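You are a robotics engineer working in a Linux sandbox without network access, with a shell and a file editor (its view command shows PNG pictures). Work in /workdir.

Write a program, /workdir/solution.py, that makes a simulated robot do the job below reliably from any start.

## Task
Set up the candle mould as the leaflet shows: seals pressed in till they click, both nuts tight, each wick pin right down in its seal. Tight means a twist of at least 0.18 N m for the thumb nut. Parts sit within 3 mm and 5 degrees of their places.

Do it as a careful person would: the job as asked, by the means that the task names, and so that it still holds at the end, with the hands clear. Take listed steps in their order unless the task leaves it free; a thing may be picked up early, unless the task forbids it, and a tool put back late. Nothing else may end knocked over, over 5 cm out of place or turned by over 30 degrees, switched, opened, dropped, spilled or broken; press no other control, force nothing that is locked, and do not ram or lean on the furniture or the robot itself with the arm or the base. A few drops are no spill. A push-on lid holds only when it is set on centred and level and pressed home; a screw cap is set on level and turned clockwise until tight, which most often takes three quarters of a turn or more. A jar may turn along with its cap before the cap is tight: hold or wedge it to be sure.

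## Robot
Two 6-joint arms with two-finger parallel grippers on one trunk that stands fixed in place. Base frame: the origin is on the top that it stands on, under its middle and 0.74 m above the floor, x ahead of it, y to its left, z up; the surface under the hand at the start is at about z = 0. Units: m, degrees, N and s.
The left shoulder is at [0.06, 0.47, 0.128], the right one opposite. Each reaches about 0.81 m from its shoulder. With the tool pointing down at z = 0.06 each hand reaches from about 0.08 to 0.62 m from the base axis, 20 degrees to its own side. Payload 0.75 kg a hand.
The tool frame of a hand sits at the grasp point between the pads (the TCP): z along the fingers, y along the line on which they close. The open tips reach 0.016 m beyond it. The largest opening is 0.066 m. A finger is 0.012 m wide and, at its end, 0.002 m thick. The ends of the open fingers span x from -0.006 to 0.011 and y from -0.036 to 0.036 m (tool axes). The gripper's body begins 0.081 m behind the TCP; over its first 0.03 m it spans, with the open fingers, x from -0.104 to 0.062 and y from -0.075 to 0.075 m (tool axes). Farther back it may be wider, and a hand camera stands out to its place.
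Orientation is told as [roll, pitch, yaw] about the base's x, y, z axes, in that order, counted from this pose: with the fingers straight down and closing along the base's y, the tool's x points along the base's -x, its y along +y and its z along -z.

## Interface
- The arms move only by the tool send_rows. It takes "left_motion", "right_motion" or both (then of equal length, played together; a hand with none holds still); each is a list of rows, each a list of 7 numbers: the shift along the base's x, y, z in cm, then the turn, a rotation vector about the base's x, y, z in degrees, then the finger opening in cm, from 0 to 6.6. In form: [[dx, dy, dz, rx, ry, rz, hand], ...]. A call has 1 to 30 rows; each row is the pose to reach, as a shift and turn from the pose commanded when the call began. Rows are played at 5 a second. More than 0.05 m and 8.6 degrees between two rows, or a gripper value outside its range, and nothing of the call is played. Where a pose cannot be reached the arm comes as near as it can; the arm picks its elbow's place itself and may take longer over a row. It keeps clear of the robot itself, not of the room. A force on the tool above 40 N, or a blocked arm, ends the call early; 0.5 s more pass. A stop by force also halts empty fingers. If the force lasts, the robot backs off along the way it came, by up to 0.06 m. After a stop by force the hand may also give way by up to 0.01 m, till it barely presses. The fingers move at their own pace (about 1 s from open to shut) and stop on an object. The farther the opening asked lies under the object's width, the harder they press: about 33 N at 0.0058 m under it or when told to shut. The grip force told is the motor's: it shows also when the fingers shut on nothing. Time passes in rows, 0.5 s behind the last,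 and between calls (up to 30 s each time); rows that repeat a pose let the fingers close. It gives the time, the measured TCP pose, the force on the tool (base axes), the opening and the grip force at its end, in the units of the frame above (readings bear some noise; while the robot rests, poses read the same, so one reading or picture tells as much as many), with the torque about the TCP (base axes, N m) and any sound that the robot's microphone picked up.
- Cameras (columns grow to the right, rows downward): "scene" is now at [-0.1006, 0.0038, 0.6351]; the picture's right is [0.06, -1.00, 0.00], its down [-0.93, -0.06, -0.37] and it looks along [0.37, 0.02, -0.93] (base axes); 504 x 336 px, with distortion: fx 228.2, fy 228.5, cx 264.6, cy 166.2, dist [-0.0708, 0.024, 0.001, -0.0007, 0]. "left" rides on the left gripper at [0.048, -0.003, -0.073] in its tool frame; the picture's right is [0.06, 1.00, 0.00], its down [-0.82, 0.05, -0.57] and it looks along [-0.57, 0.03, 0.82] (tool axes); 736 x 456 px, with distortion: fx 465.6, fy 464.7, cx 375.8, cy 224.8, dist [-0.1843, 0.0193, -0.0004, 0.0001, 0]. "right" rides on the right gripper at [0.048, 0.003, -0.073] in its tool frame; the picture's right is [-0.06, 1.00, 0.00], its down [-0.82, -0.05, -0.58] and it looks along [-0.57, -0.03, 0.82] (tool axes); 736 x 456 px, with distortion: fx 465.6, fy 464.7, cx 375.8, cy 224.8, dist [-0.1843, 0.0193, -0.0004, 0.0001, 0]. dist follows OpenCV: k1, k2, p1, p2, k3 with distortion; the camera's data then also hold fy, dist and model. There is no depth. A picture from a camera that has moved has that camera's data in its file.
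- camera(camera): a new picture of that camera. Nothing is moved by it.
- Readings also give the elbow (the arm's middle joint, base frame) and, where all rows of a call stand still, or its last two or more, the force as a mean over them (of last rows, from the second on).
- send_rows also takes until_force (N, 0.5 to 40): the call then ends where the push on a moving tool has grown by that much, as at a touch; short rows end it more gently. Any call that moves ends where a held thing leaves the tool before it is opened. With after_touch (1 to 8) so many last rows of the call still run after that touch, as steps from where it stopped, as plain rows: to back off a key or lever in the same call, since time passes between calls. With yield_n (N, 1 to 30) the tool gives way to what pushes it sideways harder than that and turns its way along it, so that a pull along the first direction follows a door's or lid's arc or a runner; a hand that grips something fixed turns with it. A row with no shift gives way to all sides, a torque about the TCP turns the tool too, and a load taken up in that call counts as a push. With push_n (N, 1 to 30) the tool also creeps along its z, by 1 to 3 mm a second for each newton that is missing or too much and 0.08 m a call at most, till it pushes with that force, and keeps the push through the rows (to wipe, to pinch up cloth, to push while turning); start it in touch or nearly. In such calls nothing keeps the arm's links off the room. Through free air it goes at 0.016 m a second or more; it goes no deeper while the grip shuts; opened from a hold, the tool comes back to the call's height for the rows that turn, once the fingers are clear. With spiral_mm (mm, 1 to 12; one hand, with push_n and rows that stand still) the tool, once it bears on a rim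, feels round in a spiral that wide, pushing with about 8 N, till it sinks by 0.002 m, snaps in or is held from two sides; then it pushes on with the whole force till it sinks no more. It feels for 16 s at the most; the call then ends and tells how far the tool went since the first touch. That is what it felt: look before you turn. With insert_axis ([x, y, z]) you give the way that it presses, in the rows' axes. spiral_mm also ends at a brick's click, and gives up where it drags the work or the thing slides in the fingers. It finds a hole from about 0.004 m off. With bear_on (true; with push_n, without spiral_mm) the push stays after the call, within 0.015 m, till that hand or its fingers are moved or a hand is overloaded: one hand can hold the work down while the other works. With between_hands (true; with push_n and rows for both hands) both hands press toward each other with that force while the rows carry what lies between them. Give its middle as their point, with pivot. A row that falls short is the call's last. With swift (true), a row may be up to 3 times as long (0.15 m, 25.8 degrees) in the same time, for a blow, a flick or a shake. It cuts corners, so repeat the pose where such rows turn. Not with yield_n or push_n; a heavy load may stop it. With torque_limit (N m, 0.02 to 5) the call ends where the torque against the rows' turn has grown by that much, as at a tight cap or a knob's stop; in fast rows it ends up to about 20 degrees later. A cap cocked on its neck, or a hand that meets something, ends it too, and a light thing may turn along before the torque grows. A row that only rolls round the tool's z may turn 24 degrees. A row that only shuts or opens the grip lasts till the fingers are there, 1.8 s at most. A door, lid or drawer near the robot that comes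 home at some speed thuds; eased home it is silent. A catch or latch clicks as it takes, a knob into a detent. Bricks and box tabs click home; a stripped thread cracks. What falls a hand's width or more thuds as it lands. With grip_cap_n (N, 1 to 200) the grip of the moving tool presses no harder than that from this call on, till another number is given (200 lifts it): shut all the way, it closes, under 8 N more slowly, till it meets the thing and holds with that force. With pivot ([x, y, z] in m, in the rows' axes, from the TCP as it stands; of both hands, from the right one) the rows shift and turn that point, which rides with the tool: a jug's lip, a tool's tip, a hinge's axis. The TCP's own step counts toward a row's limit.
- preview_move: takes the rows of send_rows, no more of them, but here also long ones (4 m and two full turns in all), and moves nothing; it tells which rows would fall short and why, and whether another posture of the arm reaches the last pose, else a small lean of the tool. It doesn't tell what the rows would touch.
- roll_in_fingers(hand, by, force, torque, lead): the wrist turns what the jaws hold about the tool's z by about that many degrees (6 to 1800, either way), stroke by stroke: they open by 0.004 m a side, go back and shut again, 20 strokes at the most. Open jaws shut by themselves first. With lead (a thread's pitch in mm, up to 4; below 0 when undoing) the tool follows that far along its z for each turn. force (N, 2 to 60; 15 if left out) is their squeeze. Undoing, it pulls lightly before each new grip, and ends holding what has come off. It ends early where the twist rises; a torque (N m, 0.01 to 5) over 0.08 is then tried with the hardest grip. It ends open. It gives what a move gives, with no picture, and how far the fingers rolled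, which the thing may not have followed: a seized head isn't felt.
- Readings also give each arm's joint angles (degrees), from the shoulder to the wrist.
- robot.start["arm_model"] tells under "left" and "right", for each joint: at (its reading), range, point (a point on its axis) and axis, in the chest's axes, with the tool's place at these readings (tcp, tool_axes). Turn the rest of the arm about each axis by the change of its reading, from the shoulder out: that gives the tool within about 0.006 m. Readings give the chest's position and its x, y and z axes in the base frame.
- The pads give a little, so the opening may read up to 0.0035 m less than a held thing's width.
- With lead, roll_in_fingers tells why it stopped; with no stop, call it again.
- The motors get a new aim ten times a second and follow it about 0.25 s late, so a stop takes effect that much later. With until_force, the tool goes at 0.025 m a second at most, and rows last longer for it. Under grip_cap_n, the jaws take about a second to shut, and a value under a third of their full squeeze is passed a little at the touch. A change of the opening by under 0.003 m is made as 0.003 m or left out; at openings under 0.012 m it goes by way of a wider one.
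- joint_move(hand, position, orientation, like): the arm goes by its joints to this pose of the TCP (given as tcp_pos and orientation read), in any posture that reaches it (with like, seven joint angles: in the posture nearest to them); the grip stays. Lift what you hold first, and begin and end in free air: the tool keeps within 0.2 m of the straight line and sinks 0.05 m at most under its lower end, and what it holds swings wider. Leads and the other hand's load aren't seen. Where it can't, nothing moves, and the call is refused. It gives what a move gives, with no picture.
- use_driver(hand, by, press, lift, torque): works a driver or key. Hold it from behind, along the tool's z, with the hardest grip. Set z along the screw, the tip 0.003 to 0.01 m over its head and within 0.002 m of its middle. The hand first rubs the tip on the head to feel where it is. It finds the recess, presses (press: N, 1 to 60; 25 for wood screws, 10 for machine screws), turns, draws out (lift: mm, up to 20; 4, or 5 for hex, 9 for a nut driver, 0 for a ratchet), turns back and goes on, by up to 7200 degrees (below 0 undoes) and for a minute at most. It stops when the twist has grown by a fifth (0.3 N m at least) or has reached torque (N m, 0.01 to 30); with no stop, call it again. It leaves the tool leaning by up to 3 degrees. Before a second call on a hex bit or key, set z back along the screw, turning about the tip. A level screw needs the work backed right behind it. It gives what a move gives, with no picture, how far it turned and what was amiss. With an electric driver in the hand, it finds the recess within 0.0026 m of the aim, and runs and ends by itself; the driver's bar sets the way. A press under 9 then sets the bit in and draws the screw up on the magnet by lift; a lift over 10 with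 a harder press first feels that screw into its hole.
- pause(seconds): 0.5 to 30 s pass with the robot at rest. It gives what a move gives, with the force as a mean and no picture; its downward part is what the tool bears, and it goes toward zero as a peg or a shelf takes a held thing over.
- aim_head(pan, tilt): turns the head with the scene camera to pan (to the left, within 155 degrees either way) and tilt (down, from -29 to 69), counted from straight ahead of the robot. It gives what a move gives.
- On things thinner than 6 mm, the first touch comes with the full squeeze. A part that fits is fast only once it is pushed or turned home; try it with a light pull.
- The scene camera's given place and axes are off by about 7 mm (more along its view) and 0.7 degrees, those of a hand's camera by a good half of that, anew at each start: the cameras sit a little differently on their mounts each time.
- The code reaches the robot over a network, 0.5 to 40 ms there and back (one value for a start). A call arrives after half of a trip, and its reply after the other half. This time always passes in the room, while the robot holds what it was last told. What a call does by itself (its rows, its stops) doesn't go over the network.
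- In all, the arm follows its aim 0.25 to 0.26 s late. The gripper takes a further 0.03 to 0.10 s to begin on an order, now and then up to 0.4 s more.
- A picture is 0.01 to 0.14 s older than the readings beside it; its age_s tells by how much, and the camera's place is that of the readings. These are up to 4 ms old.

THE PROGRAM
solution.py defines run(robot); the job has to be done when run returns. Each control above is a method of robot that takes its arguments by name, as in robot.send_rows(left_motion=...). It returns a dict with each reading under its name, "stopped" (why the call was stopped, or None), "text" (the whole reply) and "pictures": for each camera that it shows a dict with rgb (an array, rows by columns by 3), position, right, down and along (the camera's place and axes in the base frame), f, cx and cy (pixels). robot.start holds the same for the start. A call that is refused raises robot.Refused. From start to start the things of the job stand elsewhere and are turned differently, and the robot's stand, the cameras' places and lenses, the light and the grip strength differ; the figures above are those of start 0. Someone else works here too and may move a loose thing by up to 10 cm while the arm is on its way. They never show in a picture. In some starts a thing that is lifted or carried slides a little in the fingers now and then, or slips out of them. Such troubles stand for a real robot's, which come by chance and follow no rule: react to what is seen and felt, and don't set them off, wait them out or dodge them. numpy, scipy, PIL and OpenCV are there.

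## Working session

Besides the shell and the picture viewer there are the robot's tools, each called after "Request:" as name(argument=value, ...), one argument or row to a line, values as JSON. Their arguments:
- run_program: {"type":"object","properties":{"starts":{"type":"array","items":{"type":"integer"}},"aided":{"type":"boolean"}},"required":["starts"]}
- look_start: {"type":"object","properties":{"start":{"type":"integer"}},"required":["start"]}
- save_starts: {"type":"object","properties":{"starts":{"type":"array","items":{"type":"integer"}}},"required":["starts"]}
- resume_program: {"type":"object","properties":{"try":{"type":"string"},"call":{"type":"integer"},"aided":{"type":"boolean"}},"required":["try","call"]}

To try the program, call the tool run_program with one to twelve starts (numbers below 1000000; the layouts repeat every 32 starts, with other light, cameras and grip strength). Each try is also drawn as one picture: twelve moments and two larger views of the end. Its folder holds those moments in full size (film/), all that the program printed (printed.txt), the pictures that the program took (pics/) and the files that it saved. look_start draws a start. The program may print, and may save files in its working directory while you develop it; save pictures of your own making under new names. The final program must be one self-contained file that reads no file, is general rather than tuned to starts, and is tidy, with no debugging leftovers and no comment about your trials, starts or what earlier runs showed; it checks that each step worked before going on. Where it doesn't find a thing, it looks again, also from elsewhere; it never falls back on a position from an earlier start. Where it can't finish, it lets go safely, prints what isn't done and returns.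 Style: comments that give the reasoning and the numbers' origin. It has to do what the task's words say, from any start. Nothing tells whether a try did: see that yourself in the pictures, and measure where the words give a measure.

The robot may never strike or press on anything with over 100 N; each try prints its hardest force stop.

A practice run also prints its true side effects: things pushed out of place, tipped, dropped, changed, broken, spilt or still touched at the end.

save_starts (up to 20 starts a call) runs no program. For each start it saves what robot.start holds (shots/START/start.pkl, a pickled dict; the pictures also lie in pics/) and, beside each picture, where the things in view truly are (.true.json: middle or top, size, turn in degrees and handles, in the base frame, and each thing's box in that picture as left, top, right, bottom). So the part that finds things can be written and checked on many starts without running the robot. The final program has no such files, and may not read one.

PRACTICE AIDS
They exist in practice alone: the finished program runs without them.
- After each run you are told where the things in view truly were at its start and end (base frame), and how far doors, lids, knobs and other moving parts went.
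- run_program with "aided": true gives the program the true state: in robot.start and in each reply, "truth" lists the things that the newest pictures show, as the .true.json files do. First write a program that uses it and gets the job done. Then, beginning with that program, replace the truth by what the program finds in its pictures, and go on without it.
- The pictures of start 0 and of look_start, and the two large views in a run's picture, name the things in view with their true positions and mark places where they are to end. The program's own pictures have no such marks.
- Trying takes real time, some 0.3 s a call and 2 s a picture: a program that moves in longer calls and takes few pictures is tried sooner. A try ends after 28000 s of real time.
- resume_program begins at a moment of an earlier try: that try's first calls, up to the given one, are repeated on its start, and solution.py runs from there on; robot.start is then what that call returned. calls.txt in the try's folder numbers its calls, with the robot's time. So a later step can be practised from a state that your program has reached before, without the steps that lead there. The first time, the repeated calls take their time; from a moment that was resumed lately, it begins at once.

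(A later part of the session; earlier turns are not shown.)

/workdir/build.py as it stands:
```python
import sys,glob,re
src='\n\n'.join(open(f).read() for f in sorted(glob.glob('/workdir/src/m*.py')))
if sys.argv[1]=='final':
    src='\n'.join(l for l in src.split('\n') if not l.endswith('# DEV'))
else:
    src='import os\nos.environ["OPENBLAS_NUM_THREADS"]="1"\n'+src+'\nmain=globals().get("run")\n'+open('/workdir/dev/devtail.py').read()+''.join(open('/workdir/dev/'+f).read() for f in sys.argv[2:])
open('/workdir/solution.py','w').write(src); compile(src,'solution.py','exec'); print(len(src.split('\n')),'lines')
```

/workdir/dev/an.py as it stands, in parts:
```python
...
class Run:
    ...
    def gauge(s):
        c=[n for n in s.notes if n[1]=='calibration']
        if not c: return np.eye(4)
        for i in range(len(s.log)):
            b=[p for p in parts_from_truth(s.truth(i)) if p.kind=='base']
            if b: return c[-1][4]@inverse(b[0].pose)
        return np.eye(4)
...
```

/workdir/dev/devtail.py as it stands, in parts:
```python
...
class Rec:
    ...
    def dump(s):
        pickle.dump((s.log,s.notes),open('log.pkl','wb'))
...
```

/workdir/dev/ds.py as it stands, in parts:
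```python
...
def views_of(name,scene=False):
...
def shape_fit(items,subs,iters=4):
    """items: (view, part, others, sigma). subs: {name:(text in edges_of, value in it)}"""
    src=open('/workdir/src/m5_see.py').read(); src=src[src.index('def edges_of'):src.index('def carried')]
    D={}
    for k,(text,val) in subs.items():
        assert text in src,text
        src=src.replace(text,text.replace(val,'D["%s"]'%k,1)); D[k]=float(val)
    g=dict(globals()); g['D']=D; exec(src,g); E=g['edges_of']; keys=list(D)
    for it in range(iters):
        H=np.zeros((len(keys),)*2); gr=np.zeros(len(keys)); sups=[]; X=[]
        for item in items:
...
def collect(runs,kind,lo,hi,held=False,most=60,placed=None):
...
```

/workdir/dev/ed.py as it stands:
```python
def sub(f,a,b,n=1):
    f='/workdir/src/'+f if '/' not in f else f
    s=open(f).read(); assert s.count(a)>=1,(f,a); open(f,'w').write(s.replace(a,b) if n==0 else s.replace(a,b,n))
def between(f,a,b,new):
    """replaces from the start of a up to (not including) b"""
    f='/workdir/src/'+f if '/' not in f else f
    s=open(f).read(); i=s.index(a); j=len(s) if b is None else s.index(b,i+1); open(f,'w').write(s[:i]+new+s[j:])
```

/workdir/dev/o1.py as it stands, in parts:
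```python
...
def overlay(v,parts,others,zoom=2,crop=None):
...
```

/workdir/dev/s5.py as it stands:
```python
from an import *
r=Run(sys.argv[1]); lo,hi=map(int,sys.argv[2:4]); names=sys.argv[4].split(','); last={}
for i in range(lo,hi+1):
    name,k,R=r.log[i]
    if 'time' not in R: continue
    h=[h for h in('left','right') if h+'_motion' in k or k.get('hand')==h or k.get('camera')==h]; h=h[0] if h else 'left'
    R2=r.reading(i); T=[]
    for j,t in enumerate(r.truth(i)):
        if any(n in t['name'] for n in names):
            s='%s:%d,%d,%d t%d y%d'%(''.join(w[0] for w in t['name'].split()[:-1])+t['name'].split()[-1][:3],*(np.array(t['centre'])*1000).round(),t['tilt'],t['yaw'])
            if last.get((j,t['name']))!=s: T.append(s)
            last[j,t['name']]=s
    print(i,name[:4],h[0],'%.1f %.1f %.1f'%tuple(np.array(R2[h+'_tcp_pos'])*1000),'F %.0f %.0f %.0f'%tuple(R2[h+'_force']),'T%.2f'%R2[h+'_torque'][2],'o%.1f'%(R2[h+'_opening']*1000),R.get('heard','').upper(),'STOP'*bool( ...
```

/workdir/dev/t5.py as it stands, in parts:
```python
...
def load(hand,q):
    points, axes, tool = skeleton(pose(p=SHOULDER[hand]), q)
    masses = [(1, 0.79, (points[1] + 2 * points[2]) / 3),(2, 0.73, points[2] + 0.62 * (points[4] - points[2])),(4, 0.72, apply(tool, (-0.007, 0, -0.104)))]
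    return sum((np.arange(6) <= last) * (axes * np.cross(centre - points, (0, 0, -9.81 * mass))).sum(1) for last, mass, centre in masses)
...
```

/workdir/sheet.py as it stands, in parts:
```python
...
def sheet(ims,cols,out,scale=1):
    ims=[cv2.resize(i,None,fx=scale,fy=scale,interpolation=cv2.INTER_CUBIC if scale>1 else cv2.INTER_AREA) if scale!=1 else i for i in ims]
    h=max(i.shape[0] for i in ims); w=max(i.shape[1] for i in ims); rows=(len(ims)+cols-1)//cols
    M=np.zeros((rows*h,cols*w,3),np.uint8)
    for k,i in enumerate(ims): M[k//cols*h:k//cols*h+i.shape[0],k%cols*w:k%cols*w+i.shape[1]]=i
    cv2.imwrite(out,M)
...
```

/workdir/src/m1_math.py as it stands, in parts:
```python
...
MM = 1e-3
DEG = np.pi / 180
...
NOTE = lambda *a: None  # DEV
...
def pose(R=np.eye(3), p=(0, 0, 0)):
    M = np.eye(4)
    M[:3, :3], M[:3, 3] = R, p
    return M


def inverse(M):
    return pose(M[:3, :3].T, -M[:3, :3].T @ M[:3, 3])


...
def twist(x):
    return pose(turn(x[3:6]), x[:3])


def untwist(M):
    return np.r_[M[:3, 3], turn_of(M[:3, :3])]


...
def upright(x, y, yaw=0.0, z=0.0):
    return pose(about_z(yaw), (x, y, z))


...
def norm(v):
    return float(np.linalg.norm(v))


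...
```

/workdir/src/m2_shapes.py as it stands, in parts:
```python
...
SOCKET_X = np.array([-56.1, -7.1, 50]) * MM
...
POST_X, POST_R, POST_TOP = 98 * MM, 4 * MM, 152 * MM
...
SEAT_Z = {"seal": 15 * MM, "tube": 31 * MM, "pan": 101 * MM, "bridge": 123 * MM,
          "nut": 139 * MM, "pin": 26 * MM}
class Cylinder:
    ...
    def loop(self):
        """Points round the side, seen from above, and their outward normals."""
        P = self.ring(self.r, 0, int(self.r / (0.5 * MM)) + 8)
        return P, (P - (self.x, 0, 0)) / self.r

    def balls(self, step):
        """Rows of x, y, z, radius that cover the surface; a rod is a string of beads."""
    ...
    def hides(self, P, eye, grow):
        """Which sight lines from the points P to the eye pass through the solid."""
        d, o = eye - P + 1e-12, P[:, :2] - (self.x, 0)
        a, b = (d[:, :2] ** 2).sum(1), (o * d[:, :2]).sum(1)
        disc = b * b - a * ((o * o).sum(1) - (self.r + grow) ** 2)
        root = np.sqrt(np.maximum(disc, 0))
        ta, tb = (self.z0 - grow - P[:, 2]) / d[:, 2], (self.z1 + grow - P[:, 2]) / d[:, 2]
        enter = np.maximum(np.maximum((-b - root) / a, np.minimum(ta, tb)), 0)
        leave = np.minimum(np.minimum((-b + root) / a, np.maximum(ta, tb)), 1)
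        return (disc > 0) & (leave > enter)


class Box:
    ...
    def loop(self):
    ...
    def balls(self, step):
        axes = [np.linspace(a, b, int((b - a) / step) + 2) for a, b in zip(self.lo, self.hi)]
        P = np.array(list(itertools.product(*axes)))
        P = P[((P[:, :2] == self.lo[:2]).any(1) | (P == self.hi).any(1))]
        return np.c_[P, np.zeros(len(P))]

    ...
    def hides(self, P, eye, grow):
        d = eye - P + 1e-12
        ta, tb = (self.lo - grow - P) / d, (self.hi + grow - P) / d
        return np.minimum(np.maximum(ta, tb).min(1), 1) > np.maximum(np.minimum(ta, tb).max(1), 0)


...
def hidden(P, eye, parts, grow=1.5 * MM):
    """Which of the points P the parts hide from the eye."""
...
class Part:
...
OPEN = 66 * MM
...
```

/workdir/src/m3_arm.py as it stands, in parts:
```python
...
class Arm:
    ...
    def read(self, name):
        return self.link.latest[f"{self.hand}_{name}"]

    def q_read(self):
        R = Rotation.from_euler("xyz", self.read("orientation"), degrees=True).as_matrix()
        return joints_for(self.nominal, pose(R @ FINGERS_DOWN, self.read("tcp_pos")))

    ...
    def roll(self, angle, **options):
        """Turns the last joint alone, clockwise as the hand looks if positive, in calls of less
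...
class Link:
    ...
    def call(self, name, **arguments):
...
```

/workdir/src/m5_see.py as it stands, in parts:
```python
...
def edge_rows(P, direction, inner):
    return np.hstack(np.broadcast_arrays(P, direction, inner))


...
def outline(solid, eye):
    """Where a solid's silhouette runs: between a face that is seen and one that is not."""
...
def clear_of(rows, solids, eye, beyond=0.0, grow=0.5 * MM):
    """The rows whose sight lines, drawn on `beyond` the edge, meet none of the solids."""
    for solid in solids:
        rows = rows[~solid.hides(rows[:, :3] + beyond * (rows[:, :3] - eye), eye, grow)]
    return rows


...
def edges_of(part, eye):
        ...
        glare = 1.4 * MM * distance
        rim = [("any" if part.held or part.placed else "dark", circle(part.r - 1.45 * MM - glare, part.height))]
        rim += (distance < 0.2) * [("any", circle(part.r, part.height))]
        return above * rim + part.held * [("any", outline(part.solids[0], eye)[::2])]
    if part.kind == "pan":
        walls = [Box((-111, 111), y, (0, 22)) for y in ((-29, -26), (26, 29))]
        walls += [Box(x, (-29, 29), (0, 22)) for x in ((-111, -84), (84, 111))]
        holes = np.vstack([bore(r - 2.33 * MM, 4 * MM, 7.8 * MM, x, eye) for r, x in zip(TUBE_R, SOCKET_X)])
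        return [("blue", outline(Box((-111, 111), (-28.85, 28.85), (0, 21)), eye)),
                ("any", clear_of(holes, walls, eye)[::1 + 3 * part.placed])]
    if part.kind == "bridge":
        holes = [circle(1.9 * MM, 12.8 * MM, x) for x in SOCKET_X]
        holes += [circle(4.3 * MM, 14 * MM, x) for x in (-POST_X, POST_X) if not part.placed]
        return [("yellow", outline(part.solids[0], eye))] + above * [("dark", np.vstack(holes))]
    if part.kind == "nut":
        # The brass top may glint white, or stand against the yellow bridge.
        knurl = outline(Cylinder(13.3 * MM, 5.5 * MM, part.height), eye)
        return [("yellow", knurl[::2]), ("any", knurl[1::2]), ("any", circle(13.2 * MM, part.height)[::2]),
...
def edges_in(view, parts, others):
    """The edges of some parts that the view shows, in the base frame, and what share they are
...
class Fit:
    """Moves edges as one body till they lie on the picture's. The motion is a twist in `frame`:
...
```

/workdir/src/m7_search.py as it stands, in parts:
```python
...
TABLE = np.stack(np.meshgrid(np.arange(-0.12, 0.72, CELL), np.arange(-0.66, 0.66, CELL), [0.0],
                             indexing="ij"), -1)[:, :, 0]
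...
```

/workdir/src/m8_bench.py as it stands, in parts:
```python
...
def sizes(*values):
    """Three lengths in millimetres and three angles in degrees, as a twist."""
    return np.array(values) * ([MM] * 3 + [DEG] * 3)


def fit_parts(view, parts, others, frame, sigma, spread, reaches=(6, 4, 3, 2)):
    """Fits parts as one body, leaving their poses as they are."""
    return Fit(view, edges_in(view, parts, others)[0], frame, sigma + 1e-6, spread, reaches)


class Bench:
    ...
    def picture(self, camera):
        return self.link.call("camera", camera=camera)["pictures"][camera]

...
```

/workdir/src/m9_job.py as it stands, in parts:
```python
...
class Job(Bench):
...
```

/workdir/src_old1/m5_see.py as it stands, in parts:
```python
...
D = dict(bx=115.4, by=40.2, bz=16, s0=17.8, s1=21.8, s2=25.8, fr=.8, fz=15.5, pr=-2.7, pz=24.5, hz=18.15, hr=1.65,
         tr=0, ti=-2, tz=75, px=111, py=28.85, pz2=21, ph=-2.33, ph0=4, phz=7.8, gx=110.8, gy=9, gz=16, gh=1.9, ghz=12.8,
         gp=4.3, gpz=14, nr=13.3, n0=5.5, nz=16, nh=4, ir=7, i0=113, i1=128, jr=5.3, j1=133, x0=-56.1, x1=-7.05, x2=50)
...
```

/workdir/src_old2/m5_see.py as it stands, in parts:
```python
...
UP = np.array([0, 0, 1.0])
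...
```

```bash
cd /workdir/dev; python3 s5.py 027_start7 349 382 nut,bridge,pan,base,seal; cat x6.py | head -40; ls ../runs/017_start3 ../runs/016_start3; grep -l roll_in ../runs/*/solution.py; for f in $(grep -l "call('roll_in" ../runs/*/solution.py); do tail -40 $(dirname $f)/printed.txt | cut -c1-330; done
```

```text
349 send r 310.2 -30.4 159.5 F -2 -5 0 T0.12 o26.9   ppan:306,70,113 t1 y-90 | wbri:306,69,132 t1 y-90 | ssea:305,126,29 t0 y57 | msea:306,77,29 t0 y-106 | lsea:306,20,28 t0 y22 | tnut:442,-35,8 t0 y-1 | tnut:306,-28,146 t0 y-140 | mbas:306,70,76 t0 y-90
350 send r 310.2 -30.5 159.5 F 6 10 5 T0.09 o26.9   tnut:306,-28,146 t0 y-142
351 send r 310.3 -30.6 159.5 F -5 -10 -1 T0.27 o26.9   
352 send r 310.3 -30.6 159.5 F -0 -2 1 T0.24 o26.8   
353 send r 310.3 -31.0 159.6 F -6 -12 0 T0.18 o26.7   
354 send r 310.2 -31.7 159.7 F -6 -11 0 T0.10 o26.4   
355 send r 310.2 -31.7 159.7 F -8 -16 -2 T-0.05 o26.4   
356 send r 310.1 -31.8 160.5 F -8 -14 -6 T-0.04 o36.4   
357 send r 308.6 -30.9 162.1 F -10 -15 -5 T-0.03 o36.4   
358 send r 309.3 -29.4 170.2 F 11 18 4 T0.04 o36.4   
359 send r 308.9 -30.3 169.6 F 5 8 -1 T0.00 o36.4   
360 send r 309.8 -29.6 169.8 F 8 15 3 T0.03 o36.4   
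361 send r 309.6 -30.0 170.0 F 8 14 3 T0.00 o0.0   
362 send r 309.7 -29.9 170.2 F 8 14 3 T0.05 o36.0   
363 send r 308.7 -28.3 189.6 F -10 -17 -7 T-0.03 o36.0   
364 send r 380.1 -339.9 311.3 F 11 4 7 T0.03 o36.0   apan:385,-460,44 t2 y0 | apan:385,-508,44 t2 y0
365 send r 297.4 -474.1 330.0 F 8 0 6 T0.01 o36.0   
366 send l 196.2 100.4 277.0 F -4 10 -5 T0.01 o66.0   mbas:306,70,76 t0 y-90
368 send l 300.6 462.6 321.7 F 8 -1 6 T0.08 o66.0   
371 send r 308.3 -26.1 212.3 F -10 -18 -8 T-0.01 o44.0   
373 send r 310.8 -29.3 215.1 F 9 16 2 T0.00 o44.0   
374 send r 311.3 -30.3 170.5 F 12 20 4 T-0.04 o44.0   
375 send r 311.3 -30.1 168.2 F 8 16 3 T0.01 o44.0   
376 send r 311.3 -30.2 166.8 F 8 16 3 T0.01 o44.0   
377 send r 311.1 -30.7 165.9 F 8 15 2 T0.03 o44.0   
378 send r 310.1 -29.8 165.5 F 11 20 4 T-0.01 o26.3   
379 send r 310.2 -28.8 197.0 F -4 -7 -4 T-0.03 o0.0  STOP ppan:304,70,113 t1 y-90 | wbri:304,69,132 t1 y-91 | ssea:305,125,29 t0 y57 | msea:304,76,29 t0 y-107 | lsea:304,19,28 t0 y21 | tnut:303,-29,146 t0 y-141 | mbas:304,69,76 t0 y-90
380 paus l 298.8 463.0 321.4 F 2 -0 2 T0.05 o66.0   
381 send r 297.0 -473.6 330.0 F 8 0 6 T0.00 o0.0   
382 join r 296.6 -474.7 320.6 F 6 0 6 T-0.07 o0.0   
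def main(robot):
    if 'left_tcp_pos' not in robot.start: robot.start=robot.pause(seconds=.5)
    x=X(robot)
    for i in(0,1,2):
        for k in('seal','tube'): x.get(k,i).pose=x.seat(k,i)
    for k in('pan','bridge'): x.get(k).pose=x.seat(k)
    for a in x.arms.values(): a.opening=a.read('opening'); a.take_charge()
    part=x.get('nut',1); a,B,G=x.fetch(part,x.seat('nut',1)); tip=apply(inverse(G),(0,0,0))
    M=raised(B.tool,17*MM); a.glide(M,4*MM); a.settle(M,tip,.4*MM); x.say(a,'above',B.tool); x.truth('thumb',a.hand)
    M=raised(B.tool,9*MM); a.follow(a.line(M,2*MM)); x.say(a,'down',B.tool); x.truth('thumb',a.hand)
    q=a.q(); t=jacobian(a.hand,q)[:3].T@[0,0,-2]; a.follow([q]*2,[t]*2); x.say(a,'press',B.tool); x.truth('thumb',a.hand)
    for by in(180,360,720,1800):
        r=x.link.call('roll_in_fingers',hand=a.hand,by=by,force=15,torque=.25,lead=1.25); x.say(a,'rolled',B.tool); x.truth('thumb',a.hand)
    print(r['text'])
../runs/016_start3:
calls.txt
film
film.png
log.pkl
notes.pkl
pics
printed.txt
solution.py

../runs/017_start3:
calls.txt
film
film.png
log.pkl
notes.pkl
pics
printed.txt
solution.py
../runs/016_start3/solution.py
   rolled miss [-0.81 -1.35  6.63] [  -0.52   -2.18 -179.97] F [-4.5, -6.4, -2.4] open 0.0422 0.0 t 346.4
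   truth thumb nut [0.432, -0.175, 0.008] yaw 72.0 tilt 0 [0.0, 0.016] {}
   truth thumb nut [0.305, -0.128, 0.154] yaw 80.0 tilt 0 [0.146, 0.162] {}
  [25] roll_in_fingers {'fingers rolled': 360.0, 'strokes': 4}
   rolled miss [ 0.78 -1.55  6.32] [  -0.68   -2.13 -177.57] F [1.3, 0.5, 0.0] open 0.0424 0.0 t 384.9
   truth thumb nut [0.432, -0.175, 0.008] yaw 72.0 tilt 0 [0.0, 0.016] {}
   truth thumb nut [0.305, -0.128, 0.153] yaw 81.0 tilt 0 [0.145, 0.161] {}
  [27] roll_in_fingers {'fingers rolled': 296.0, 'strokes': 4}
   rolled miss [ 0.22 -1.95  0.38] [  -1.77   -0.69 -176.3 ] F [1.7, 1.0, 0.6] open 0.066 0.0 t 459.7
   truth thumb nut [0.432, -0.175, 0.008] yaw 72.0 tilt 0 [0.0, 0.016] {}
   truth thumb nut [0.305, -0.128, 0.152] yaw 147.0 tilt 0 [0.144, 0.16] {}
  [29] roll_in_fingers {'fingers rolled': 214.0, 'strokes': 4}
   rolled miss [-0.31 -1.78 -1.85] [  -1.83    0.21 -175.96] F [0.3, -0.8, 1.5] open 0.066 0.2 t 528.7
   truth thumb nut [0.432, -0.175, 0.008] yaw 72.0 tilt 0 [0.0, 0.016] {}
   truth thumb nut [0.305, -0.128, 0.151] yaw -66.0 tilt 0 [0.143, 0.159] {}
time: 528.7
left_tcp_pos: [0.2962, 0.469, 0.3232]
left_orientation: [0.2, 0.2, -4.7]
left_force: [-0.8, -0.9, -0.3]
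left_mean force: [-0.05, 0.12, -0.03]
left_torque: [-0.02, 0.0, -0.01]
left_opening: 0.0549
left_grip_force: 0.2
left_joint angles: [0.4, -20.3, 0.0, 92.2, -0.2, 108.3, -4.4]
left_elbow: [0.0119, 0.4699, 0.4301]
right_tcp_pos: [0.3032, -0.1303, 0.1608]
right_orientation: [-3.3, 1.2, -95.6]
right_force: [0.3, -0.8, 1.5]
right_mean force: [-0.21, -0.7, 1.51]
right_torque: [0.16, -0.28, 0.0]
right_opening: 0.066
right_grip_force: 0.2
right_joint angles: [52.8, 12.7, 0.0, 86.4, 3.4, 81.6, 147.8]
right_elbow: [0.1349, -0.3711, 0.4079]
chest position: [0.0, 0.0001, 0.1278]
chest axes: [[1.0, 0.0, 0.0], [0.0, 1.0, 0.0], [0.0, 0.0, 1.0]]
head pan, tilt: [0.0, 57.9]
fingers rolled: 214.0
strokes: 4
real 354 cpu 2 calls 31
```

```bash
cd /workdir/dev; cat > mk.py <<'E'
# mk.py RUN CALL : state for resume
from ds import *
r=Run(sys.argv[1]); call=int(sys.argv[2]); cal=[n for n in r.notes if n[1]=='calibration'][-1]; G=r.gauge()
S={'cal':cal[3],'base0':cal[4],'G':G}
n=[n for n in r.notes if n[1]=='view' and n[2]=='scene' and n[0]>cal[0]][0]; p=r.log[n[0]][2]['pictures']['scene']
raw=pose(Rotation.from_matrix(np.array([p[k] for k in('right','down','along')]).T).as_matrix(),p['position'])
later=[m for m in r.notes if m[1]=='view' and m[2]=='scene' and m[0]>n[0]]
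if later:
    p=r.log[later[0][0]][2]['pictures']['scene']; S['head']=inverse(pose(Rotation.from_matrix(np.array([p[k] for k in('right','down','along')]).T).as_matrix(),p['position']))@later[0][3]
else: S['head']=np.eye(4)
f=[n for n in r.notes if n[1]=='find' and not n[2]][0]; known=[[name,at] for name,at in f[4]]
pins=np.array([at[:2,3] for name,at in known if name=='pin']); al=np.linalg.svd(pins-pins.mean(0))[2][0]; known.append(['block',upright(*pins.mean(0),np.arctan2(al[1],al[0]))])
# follow each thing through the truth
for i in range(f[0],call+1):
    T=[t for t in r.truth(i) if t['name'] in NAMES]
    for name in {t['name'] for t in T}:
        P=Part(*NAMES[name]); mine=[k for k in known if k[0]==P.name]; ts=[t for t in T if t['name']==name]
        ats=[G@upright(*t['centre'][:2],t['yaw']*DEG,t['centre'][2]-P.height/2 if t['foot_top_z'][0]>.006 else t['foot_top_z'][0]) for t in ts]
        best=min(itertools.permutations(range(len(mine)),len(ats)),key=lambda pm:sum(norm(mine[j][1][:3,3]-a[:3,3])**.5 for j,a in zip(pm,ats)))
        for j,a in zip(best,ats): mine[j][1]=a
B=[at for name,at in known if name=='base'][0]
for k in known:
    kind=k[0].split()[-1]; L=inverse(B)@k[1]; k.append(False)
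    if kind in SEAT_Z and abs(L[1,3])<4*MM and abs(L[0,3])<.11 and -2*MM<L[2,3]-SEAT_Z[kind]<9*MM:
        x=min([0] if kind in('pan','bridge') else list(SOCKET_X)+[-POST_X,POST_X],key=lambda x:abs(x-L[0,3]))
        k[1]=B@upright(x,0,0,SEAT_Z[kind] if kind!='nut' else L[2,3]); k[2]=True
S['things']=known; pickle.dump(S,open('/workdir/dev/state.pkl','wb'))
for k in known: print(k[0],(k[1][:3,3]/MM).round(),k[2],end='; ')
E
cat > rs.py <<'E'

def restore(robot):
    if 'left_tcp_pos' not in robot.start: robot.start=robot.pause(seconds=.5)
    S=pickle.load(open('/workdir/dev/state.pkl','rb')); job=Job(robot); job.G=S['G']
    for a,(o,s,m) in zip(job.arms,S['cal']): a.offset,a.shoulder,a.mount=o,s,m; a.opening=min(a.read('opening'),OPEN) if a.read('grip_force')<10 else 0
    for name,at,placed in S['things']:
        p=next(p for p in [job.base,job.leaflet,job.block]+job.kit if p.name==name and p.pose is None); p.pose,p.placed=at,placed
    job.head_mount=S['head']; x,y=S['base0'][:2,3]
    job.area=(np.abs(TABLE[..., 0] - x) < 0.36) & (np.abs(TABLE[..., 1] - y) < 0.53)
    job.neighbours=[Box((-200, 300), (-800, -515), (0, 110)).balls(0.02) + (x, y, 0, 0)]
    NOTE("calibration",[],S['cal'],S['base0'])
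    return job
def truth(job,*names):
    T=job.link.latest.get('truth') or []; T=T if isinstance(T,list) else T['things']
    return [t for t in T if any(n in t['name'] for n in names)]
def say(job,arm,tag,*names):
    print(tag,'T%.2f o%.1f q%.0f'%(arm.read('torque')[2],arm.read('opening')/MM,arm.q_read()[5]/DEG),job.link.latest.get('heard',''),' | '.join('%d,%d,%d t%d y%d'%(*(np.array(t['centre'])*1000).round(),t['tilt'],t['yaw']) for t in truth(job,*names)))
E
cat > x11.py <<'E'

def main(robot):
    job=restore(robot); arm=job.arms[0]; job.picture('scene'); arm.aim=arm.q_read()
    for k in range(12):
        arm.roll(2*DEG); say(job,arm,k,'thumb','base')
    arm.roll(arm.q_read()[5]-arm.aim[5])
    r=job.link.call('roll_in_fingers',hand='left',by=200,force=30,torque=.25,lead=1.25); print({k:v for k,v in r.items() if not k.startswith(('left_','right_','chest','truth','text','pict'))}); say(job,arm,'rif','thumb','base')
    r=job.link.call('roll_in_fingers',hand='left',by=200,force=60,torque=.6,lead=1.25); print({k:v for k,v in r.items() if not k.startswith(('left_','right_','chest','truth','text','pict'))}); say(job,arm,'rif','thumb','base')
E
python3 mk.py 027_start12 572; cd ..; python3 build.py dev rs.py x11.py
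```

```text
base [300. -33.   0.] False; leaflet [497.  33.   0.] False; small seal [301.  24.  15.] True; medium seal [300. -25.  15.] True; large seal [300. -83.  15.] True; small tube [301.  24.  31.] True; medium tube [300. -25.  31.] True; large tube [300. -83.  31.] True; pan [300. -33. 101.] True; bridge [300. -33. 123.] True; nut [ 300. -131.  138.] True; nut [301.  65. 139.] True; pin [433. 237.   5.] False; pin [433. 192.   5.] False; pin [433. 282.   5.] False; block [433. 235.   0.] False; 2141 lines
```

Request:
resume_program(
  try="027_start12",
  call=572,
  aided=true,
)

```text
start 12: the program ran to its end; ended at 1024 s after 16 calls; force stops 0; side effects: mould nut is still touched; picture: runs/028_start12/film.png
truly, at the start (base frame, m): small mould tube middle [0.152, 0.257, 0.038], turned 94.0 degrees; medium mould tube middle [0.219, 0.308, 0.038], turned -25.0 degrees; large mould tube middle [0.539, 0.387, 0.038], turned 29.0 degrees; pouring pan middle [0.424, -0.014, 0.011], turned -81.0 degrees; wick bridge middle [0.386, -0.294, 0.008], turned -97.0 degrees; wick pin middle [0.436, 0.285, 0.072], turned -90.0 degrees; wick pin middle [0.436, 0.24, 0.072], turned -90.0 degrees; wick pin middle [0.436, 0.195, 0.072], turned -90.0 degrees; small seal middle [0.175, 0.171, 0.014], turned 71.0 degrees; medium seal middle [0.443, 0.378, 0.014], turned 157.0 degrees; large seal middle [0.356, 0.164, 0.014], turned -80.0 degrees; thumb nut middle [0.331, -0.224, 0.008], turned -95.0 degrees; thumb nut middle [0.537, -0.264, 0.008], turned -35.0 degrees; mould base middle [0.305, -0.03, 0.076], turned -90.0 degrees; mould leaflet middle [0.597, 0.044, 0.133], turned -86.0 degrees
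truly, at the end (base frame, m): small mould tube middle [0.305, 0.026, 0.068], turned 76.0 degrees; medium mould tube middle [0.305, -0.023, 0.068], turned -115.0 degrees; large mould tube middle [0.304, -0.08, 0.068], turned -56.0 degrees; pouring pan middle [0.305, -0.03, 0.112], turned -90.0 degrees; wick bridge middle [0.305, -0.03, 0.131], turned -90.0 degrees; wick pin middle [0.436, 0.285, 0.072], turned -90.0 degrees; wick pin middle [0.436, 0.24, 0.072], turned -90.0 degrees; wick pin middle [0.436, 0.195, 0.072], turned -90.0 degrees; small seal middle [0.305, 0.026, 0.028], turned -4.0 degrees; medium seal middle [0.305, -0.023, 0.028], turned 73.0 degrees; large seal middle [0.305, -0.08, 0.028], turned -141.0 degrees; thumb nut middle [0.304, -0.128, 0.146], turned 117.0 degrees; thumb nut middle [0.305, 0.068, 0.147], turned -149.0 degrees; mould base middle [0.305, -0.03, 0.076], turned -90.0 degrees; grooved post middle [0.255, -0.561, 0.055], turned 90.0 degrees; mould leaflet middle [0.597, 0.044, 0.133], turned -86.0 degrees
0 T0.20 o26.4 q-134  304,-128,146 t0 y116 | 305,68,147 t0 y-149 | 305,-30,76 t0 y-90
1 T0.36 o26.4 q-133  304,-128,146 t0 y116 | 305,68,147 t0 y-149 | 305,-30,76 t0 y-90
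2 T0.45 o26.4 q-131  304,-128,146 t0 y116 | 305,68,147 t0 y-149 | 305,-30,76 t0 y-90
3 T0.38 o26.4 q-129  304,-128,146 t0 y116 | 305,68,147 t0 y-149 | 305,-30,76 t0 y-90
4 T0.39 o26.4 q-127  304,-128,146 t0 y116 | 305,68,147 t0 y-149 | 305,-30,76 t0 y-90
5 T0.28 o26.4 q-124  304,-128,146 t0 y116 | 305,68,147 t0 y-149 | 305,-30,76 t0 y-90
6 T0.13 o26.0 q-121  304,-128,146 t0 y116 | 305,68,147 t0 y-149 | 305,-30,76 t0 y-90
7 T0.08 o25.6 q-119  304,-128,146 t0 y116 | 305,68,147 t0 y-149 | 305,-30,76 t0 y-90
8 T0.16 o25.6 q-118  304,-128,146 t0 y116 | 305,68,147 t0 y-149 | 305,-30,76 t0 y-90
9 T0.18 o25.2 q-116  304,-128,147 t0 y116 | 305,68,147 t0 y-149 | 305,-30,76 t0 y-90
10 T0.28 o25.2 q-114  304,-128,146 t0 y116 | 305,68,147 t0 y-149 | 305,-30,76 t0 y-90
11 T0.32 o25.2 q-112 snap 304,-128,146 t0 y116 | 305,68,147 t0 y-149 | 305,-30,76 t0 y-90
  [14] heard pop
  [15] it has come off its thread and is still held
{'stopped': 'it has come off its thread and is still held', 'time': 1021.8, 'head pan, tilt': [0.0, 58.0], 'fingers rolled': 0.0, 'strokes': 1}
rif T-0.02 o0.0 q-113  304,-128,146 t0 y117 | 305,68,147 t0 y-149 | 305,-30,76 t0 y-90
  [16] the jaws are shut, and hold nothing
{'stopped': 'the jaws are shut, and hold nothing', 'time': 1023.9, 'head pan, tilt': [0.0, 58.0], 'fingers rolled': 0.0, 'strokes': 0}
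rif T-0.03 o0.0 q-113  304,-128,146 t0 y117 | 305,68,147 t0 y-149 | 305,-30,76 t0 y-90
real 68 cpu 2 calls 17
```

```bash
cd /workdir; cp -r src src_old4; cd dev; python3 - <<'E'
from ed import *
sub('m2_shapes.py','''        """Which sight lines from the points P to the eye pass through the solid."""''','''        """Which sight lines from the points P to the eye pass through the solid. It is grown all
        round but at the top, so that what stands on it isn't hidden."""''')
sub('m2_shapes.py','''(self.z1 + grow - P[:, 2]) / d[:, 2]''','''(self.z1 - grow / 5 - P[:, 2]) / d[:, 2]''')
sub('m2_shapes.py','''(self.hi + grow - P) / d''','''(self.hi + (grow, grow, -grow / 5) - P) / d''')
sub('m5_see.py','''        return [("blue", outline(Box((-111, 111), (-28.85, 28.85), (0, 21)), eye)),
''','''        wells = [Box(x, (-26.0, 26.0), (0, 22)).loop() for x in ((-108.0, -87.0), (-84.0, 84.0), (87.0, 108.0))]
        rim = np.vstack([edge_rows(P + 21.9 * MM * UP, np.cross(UP, out), P - out * MM + 21.9 * MM * UP) for P, out in wells])
        return [("blue", outline(Box((-111, 111), (-28.85, 28.85), (0, 21)), eye)), ("shade", rim[::2]),
''')
E
cat > r5.py <<'E'
from ds import *
RN=['027_start%d'%s for s in(1,4,7,12)]
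src=open('/workdir/src/m5_see.py').read()
S={'wy':('(-26.0, 26.0)','26.0')}
import ed
def items():
    A=collect(RN,'pan',.05,.36,placed=False,most=40)+collect(RN,'pan',.05,.36,placed=True,most=60); return A
if __name__=='__main__':
    A=items(); pickle.dump([(v.run,v.i) for v,*_ in A],open('/tmp/pan_items.pkl','wb'))
    from o1 import overlay
    ims=[overlay(v,[p],rest,2,True) for v,p,rest,s in A[::max(1,len(A)//6)][:6]]; sheet(ims,2,'/workdir/v/a.png',1)
    out=[]
    for v,p,rest,s in A:
        f=fit_parts(v,[p],rest,p.pose,sizes(2,2,1,.2,.2,1),np.zeros(6)); out.append(f.supports[:2] if len(f.supports)>1 else [np.nan]*2)
    print(np.nanpercentile(out,[10,50,90],axis=0))
E
python3 r5.py
```

```text
pan 3 items
pan 4 items
[[0.56 0.73]
 [0.81 0.78]
 [0.91 0.85]]
```

View /workdir/v/a.png

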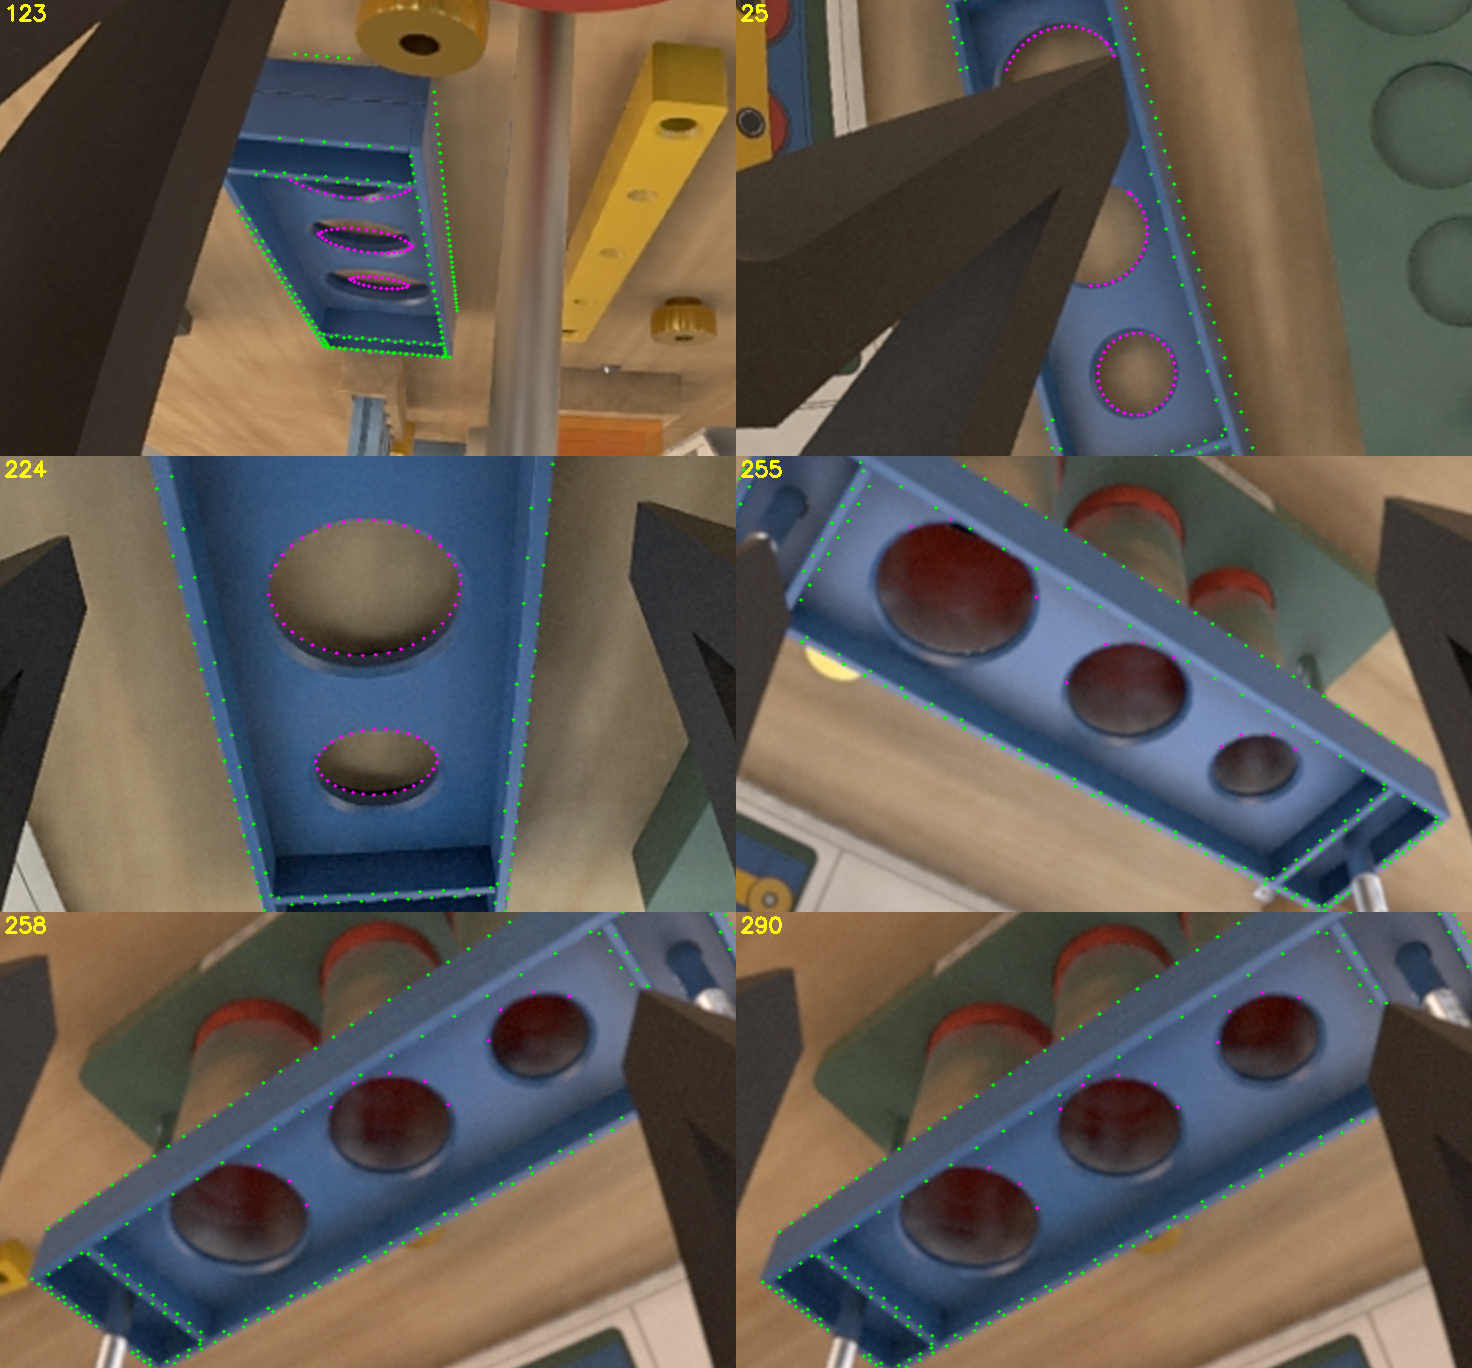

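```bash
cd /workdir/dev; python3 - <<'E'
from ed import *
sub('m5_see.py','''        wells = [Box(x, (-26.0, 26.0), (0, 22)).loop() for x in ((-108.0, -87.0), (-84.0, 84.0), (87.0, 108.0))]
        rim = np.vstack([edge_rows(P + 21.9 * MM * UP, np.cross(UP, out), P - out * MM + 21.9 * MM * UP) for P, out in wells])
        return [("blue", outline(Box((-111, 111), (-28.85, 28.85), (0, 21)), eye)), ("shade", rim[::2]),
                ("any", clear_of(holes, walls, eye)[::1 + 3 * part.placed])]
''','''        wells = [Box(x, (-26, 26), (0, 0)).loop() for x in ((-108, -87), (-84, 84), (87, 108))]
        rim = np.vstack([edge_rows(P + part.height * UP, np.cross(UP, out), P + part.height * UP - MM * out) for P, out in wells])
        return [("blue", outline(Box((-111, 111), (-28.85, 28.85), (0, 21)), eye)),
                ("any", clear_of(holes, walls, eye)[::1 + 3 * part.placed])] + (above and norm(eye) < 0.4) * [("shade", rim[::2])]
''')
E
cat > r6.py <<'E'
from ds import *
def scene(name):
    r=Run(name); kinds={n[0]:n for n in r.notes if n[1] in('mould','local')}
    for v,P in views_of(name):
        if v.i not in kinds: continue
        B=[p for p in P if p.kind=='base']
        if not B: continue
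        B=B[0]; M=[B]
        for p in P:
            L=inverse(B.pose)@p.pose
            if p.placed and abs(L[1,3])<.004:
                x=min([0] if not p.round else list(SOCKET_X)+[-POST_X,POST_X],key=lambda x:abs(x-L[0,3])); p.true=p.pose; p.pose=B.pose@upright(x,0,0,SEAT_Z[p.kind]); M.append(p)
        yield v,P,M,kinds[v.i]
if __name__=='__main__':
  rng=np.random.default_rng(0)
  for name in sys.argv[1].split(','):
    print(name)
    for v,P,M,n in scene(name):
        B=M[0]; held=[p for p in P if p.held]; X=[]
        if n[1]=='local' and (not held or held[0].kind not in sys.argv[2]): continue
        if n[1]=='mould' and 'mould' not in sys.argv[2]: continue
        if n[1]=='local' and held[0].kind=='pin' and v.i>620: continue
        at=pose(B.pose[:3,:3],held[0].pose[:3,3]-.015*UP) if held else B.pose
        for k in range(6):
            d=rng.uniform(-1,1,6)*(sizes(2.5,2.5,0,0,0,.5) if held else sizes(6,6,0,0,0,2)); D=B.pose@twist(d)@inverse(B.pose)
            old=[p.pose for p in M]
            for p in M: p.pose=D@p.pose
            if held: f=fit_parts(v,M,P,D@at,sizes(2.5,2.5,0.7,0.05,0.05,0.4),sizes(4,4,0,0,0,1))
            else: f=fit_parts(v,M,P,D@at,sizes(5,5,1,0.1,0.1,3),sizes(10,10,0,0,0,4))
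            X.append(np.r_[untwist(inverse(at)@f.motion@D@at)/sizes(1,1,1,1,1,1),f.support,f.count])
            for p,o in zip(M,old): p.pose=o
        X=np.array(X); print(' ',v.i,n[1],held[0].kind if held else M[-1].kind,len(M),'mean',X[:,[0,1,2,5]].mean(0).round(1),'range',np.ptp(X[:,[0,1,2,5]],axis=0).round(1),'sup %.2f..%.2f n %d'%(X[:,6].min(),X[:,6].max(),X[:,7].mean()))
E
(python3 r6.py 027_start12,027_start4 mould,nut,pin,bridge,pan > /tmp/a.txt &  python3 r6.py 027_start7,027_start1 mould,nut,pin,bridge,pan > /tmp/b.txt; wait); cat /tmp/a.txt /tmp/b.txt
```

```text
027_start12
  81 mould seal 2 mean [-0.4 -0.4 -0.3 -0.1] range [0. 0. 0. 0.] sup 0.80..0.80 n 276
  109 mould seal 3 mean [-0.3 -0.2 -0.3 -0.1] range [0.  0.  0.1 0. ] sup 0.85..0.86 n 266
  133 mould seal 4 mean [-0.5 -0.3 -0.5 -0. ] range [0.  0.  0.1 0. ] sup 0.85..0.87 n 257
  155 mould seal 5 mean [-0.3  0.3  0.3  0.1] range [0. 0. 0. 0.] sup 0.76..0.77 n 308
  177 mould seal 6 mean [-0.5 -0.1 -0.4  0.1] range [0.  0.1 0.  0. ] sup 0.76..0.77 n 284
  220 mould seal 7 mean [-0.3 -0.1 -0.8  0. ] range [0. 0. 0. 0.] sup 0.79..0.82 n 233
  233 local pan 7 mean [-0.4  0.3 -0.  -0. ] range [4.  4.5 0.  0.9] sup 0.00..0.00 n 0
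  246 mould seal 8 mean [-0.2 -0.4  0.3 -0. ] range [0.  0.  0.1 0. ] sup 0.69..0.71 n 211
  256 local bridge 8 mean [0.4 0.4 0.3 0.1] range [0.2 0.  0.1 0.1] sup 0.92..0.96 n 41
  268 mould seal 9 mean [-0.3 -0.7  0.5 -0.1] range [0.  0.1 0.1 0. ] sup 0.66..0.66 n 348
  282 local nut 9 mean [ 0.3 -0.5  0.4  0.1] range [0.  0.1 0.1 0.1] sup 0.54..0.56 n 118
  288 local nut 9 mean [-0.1 -0.3  0.2  0. ] range [1.9 0.2 0.9 0.1] sup 0.50..0.53 n 140
  297 mould seal 9 mean [ 0.1 -0.4  0.6 -0. ] range [0. 0. 0. 0.] sup 0.69..0.70 n 357
  301 local nut 9 mean [-0.  -0.6  0.3 -0.1] range [0.  0.  0.1 0.1] sup 0.48..0.49 n 125
  311 local nut 9 mean [ 0.2 -0.8  0.4 -0.1] range [0.  0.1 0.1 0.2] sup 0.48..0.51 n 129
  391 mould nut 10 mean [ 0.5 -0.9  1.3 -1.2] range [0.2 0.2 0.3 0. ] sup 0.59..0.60 n 398
  429 local nut 10 mean [ 1.   0.1  0.5 -0.1] range [0.1 0.4 0.5 0.4] sup 0.61..0.63 n 110
  577 mould nut 11 mean [ 0.5 -1.  -0.2 -0.6] range [0.  0.1 0.1 0. ] sup 0.68..0.69 n 461
  596 local pin 11 mean [ 0.4 -0.1 -0.  -0.6] range [0.2 0.2 0.3 0.3] sup 0.75..0.79 n 92
  605 local pin 11 mean [ 0.2 -0.2  0.1 -0.5] range [0.2 0.1 0.2 0.2] sup 0.73..0.79 n 86
  614 mould nut 11 mean [ 0.4 -0.9 -0.2 -0.6] range [0.  0.1 0.  0. ] sup 0.69..0.70 n 466
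  618 local pin 11 mean [ 0.  -0.1  0.2 -0.5] range [0.2 0.2 0.3 0.3] sup 0.74..0.76 n 90
  637 mould nut 11 mean [ 0.4 -1.  -0.2 -0.6] range [0.1 0.1 0.1 0. ] sup 0.68..0.69 n 463
  659 mould nut 11 mean [ 0.3 -0.5 -0.2 -0.6] range [0.1 0.1 0.1 0. ] sup 0.68..0.69 n 461
  681 mould nut 11 mean [ 0.5 -0.7 -0.  -0.6] range [0. 0. 0. 0.] sup 0.69..0.69 n 468
  703 mould nut 11 mean [ 0.6 -1.  -0.3 -0.6] range [0.1 0.1 0.1 0. ] sup 0.69..0.69 n 455
027_start4
  83 mould seal 2 mean [ 0.1 -0.3 -0.1 -0.1] range [0.  0.1 0.1 0. ] sup 0.78..0.80 n 264
  112 mould seal 3 mean [-0.2  0.  -0.1 -0.1] range [0.  0.1 0.1 0. ] sup 0.81..0.83 n 260
  136 mould seal 4 mean [-0.2  0.5 -0.3  0. ] range [0.  0.1 0.1 0. ] sup 0.84..0.86 n 255
  160 mould seal 5 mean [ 0.2  0.3 -0.4  0.1] range [0. 0. 0. 0.] sup 0.75..0.76 n 259
  186 mould seal 6 mean [ 0.   0.4 -0.7  0.2] range [0.  0.1 0.1 0. ] sup 0.74..0.76 n 244
  211 mould seal 7 mean [ 0.1  0.3 -0.6  0.1] range [0.  0.4 0.1 0.4] sup 0.60..0.74 n 223
  222 local pan 7 mean [ 0.6 -0.4  0.  -0.1] range [3.2 3.5 0.  0.8] sup 0.00..0.00 n 0
027_start7
  71 mould seal 2 mean [ 0.7 -0.5  0.3 -0.1] range [0. 0. 0. 0.] sup 0.84..0.85 n 257
  91 mould seal 3 mean [ 0.6 -0.3  0.2 -0. ] range [0. 0. 0. 0.] sup 0.86..0.87 n 252
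  114 mould seal 4 mean [ 0.5 -0.   0.4  0. ] range [0. 0. 0. 0.] sup 0.88..0.89 n 243
  138 mould seal 5 mean [-0.  -0.3  0.   0.1] range [0.  0.  0.1 0. ] sup 0.82..0.84 n 281
  161 mould seal 6 mean [0.5 0.  0.1 0. ] range [0.  0.  0.1 0. ] sup 0.78..0.80 n 276
  180 mould seal 7 mean [ 0.3 -0.2 -0.4 -0.1] range [0.  0.1 0.1 0. ] sup 0.78..0.79 n 263
  192 local pan 7 mean [-0.4  0.3  0.  -0. ] range [4.  4.5 0.  0.9] sup 0.00..0.00 n 0
  206 mould seal 8 mean [ 0.4 -0.4  0.7  0.1] range [0. 0. 0. 0.] sup 0.76..0.76 n 237
  226 local bridge 8 mean [0.3 0.3 0.2 0.1] range [3.6 0.1 0.1 0.2] sup 0.97..0.99 n 26
  239 mould seal 9 mean [ 0.5 -0.4  0.7  0.1] range [0.  0.  0.1 0. ] sup 0.71..0.73 n 327
  258 local nut 9 mean [ 1.   0.1  0.4 -0. ] range [1.1 0.1 0.1 0.1] sup 0.52..0.60 n 108
  367 mould nut 10 mean [-0.2  0.2  0.1 -0.2] range [0.1 0.1 0.2 0. ] sup 0.61..0.62 n 387
027_start1
  99 mould seal 2 mean [-0.1 -0.6  0.1 -0.1] range [0.  0.  0.1 0. ] sup 0.78..0.79 n 264
  122 mould seal 3 mean [-0.3 -0.4  0.3 -0.2] range [0.  0.  0.1 0. ] sup 0.81..0.83 n 254
  147 mould seal 4 mean [-0.2 -0.3  0.  -0.1] range [0.  0.1 0.1 0.1] sup 0.81..0.83 n 246
  172 mould seal 5 mean [-0.  -0.2 -0.2 -0. ] range [0.  0.  0.1 0. ] sup 0.75..0.76 n 272
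  198 mould seal 6 mean [-0.2 -0.5 -0.3 -0. ] range [0.  0.1 0.1 0.1] sup 0.73..0.73 n 255
  222 mould seal 7 mean [-0.  -0.6 -0.3  0. ] range [0.  0.1 0.1 0. ] sup 0.66..0.67 n 247
  237 local pan 7 mean [ 0.9 -0.5  0.  -0.2] range [3.3 4.3 0.  0.3] sup 0.00..0.00 n 0
  250 mould seal 8 mean [ 0.  -0.8  1.  -0.1] range [0.2 0.3 0.5 0.1] sup 0.64..0.65 n 231
  255 mould seal 8 mean [ 0.  -0.5  0.9 -0.1] range [0.1 0.  0.1 0. ] sup 0.63..0.65 n 289
  258 mould seal 8 mean [ 0.1 -0.   0.2 -0. ] range [0.1 0.  0.1 0. ] sup 0.69..0.70 n 287
  272 local bridge 8 mean [-0.2  0.4  0.2 -0. ] range [0.6 0.2 0.5 0.2] sup 0.86..0.93 n 27
  280 local bridge 8 mean [ 0.3  0.3  0.2 -0. ] range [0.7 0.1 0.5 0.2] sup 0.93..0.95 n 30
  290 mould seal 8 mean [-0.3 -0.3  0.3  0. ] range [0. 0. 0. 0.] sup 0.69..0.70 n 286
  294 local bridge 8 mean [0.2 0.4 0.4 0. ] range [0.2 0.  0.1 0.1] sup 0.87..0.89 n 37
  306 mould seal 9 mean [ 0.1 -0.2  0.2  0. ] range [0.1 0.  0.1 0. ] sup 0.52..0.53 n 348
  323 local nut 9 mean [ 0.3 -0.2  0.7  0.1] range [1.3 0.2 0.2 0.2] sup 0.48..0.51 n 94
  341 mould seal 9 mean [-0.4 -0.   0.5  0. ] range [0.1 0.1 0.2 0. ] sup 0.65..0.66 n 352
  344 mould seal 9 mean [ 0.4 -0.2  0.5 -0.1] range [0.1 0.1 0.1 0. ] sup 0.53..0.54 n 360
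```

```bash
cd /workdir/dev; cat > r7.py <<'E'
from r6 import *
from o1 import overlay
ims=[]
for name,idx in (('027_start12',(301,268)),('027_start1',(306,323,222)),('027_start4',(211,))):
    for v,P,M,n in scene(name):
        if v.i not in idx: continue
        f=fit_parts(v,M,P,M[0].pose,sizes(5,5,1,0.1,0.1,3),sizes(3,3,0,0,0,1))
        for p in M: p.pose=f.motion@p.pose
        out=[]
        for p in M:
            e,_=edges_in(v,[p],P)
            if e:
                g=Fit(v,e,p.pose,np.full(6,1e-7),np.zeros(6)); out+=['%s/%s n%d %.2f'%(p.kind,c,len(r),s) for (c,r),s in zip(e,g.supports)]
        print(v.i,'%.2f'%f.support,' | '.join(out))
        ims.append(overlay(v,M,P,2,True))
sheet(ims,2,'/workdir/v/a.png',1)
E
python3 r7.py
```

```text
268 0.66 base/green n48 0.43 | base/any n15 0.43 | base/any n9 0.83 | pan/blue n81 0.89 | pan/any n7 0.80 | pan/shade n71 0.72 | bridge/yellow n81 0.51 | bridge/dark n33 0.70
301 0.50 base/green n35 0.68 | pan/blue n42 0.15 | pan/any n4 0.82 | pan/shade n25 0.71 | bridge/yellow n20 0.54
222 0.66 base/green n66 0.45 | base/any n16 0.38 | base/any n29 0.66 | tube/any n36 0.81 | tube/any n44 0.82 | tube/any n52 0.82
306 0.52 base/green n50 0.39 | base/any n16 0.42 | base/any n8 0.62 | pan/blue n84 0.47 | pan/any n9 0.28 | pan/shade n68 0.82 | bridge/yellow n80 0.28 | bridge/dark n33 0.89
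323 0.53 base/green n26 0.54 | pan/blue n33 0.42 | pan/shade n20 0.66 | bridge/yellow n13 0.64
211 0.74 base/green n62 0.43 | base/any n31 0.73 | tube/any n36 0.89 | tube/any n44 0.89 | tube/any n52 0.90
```

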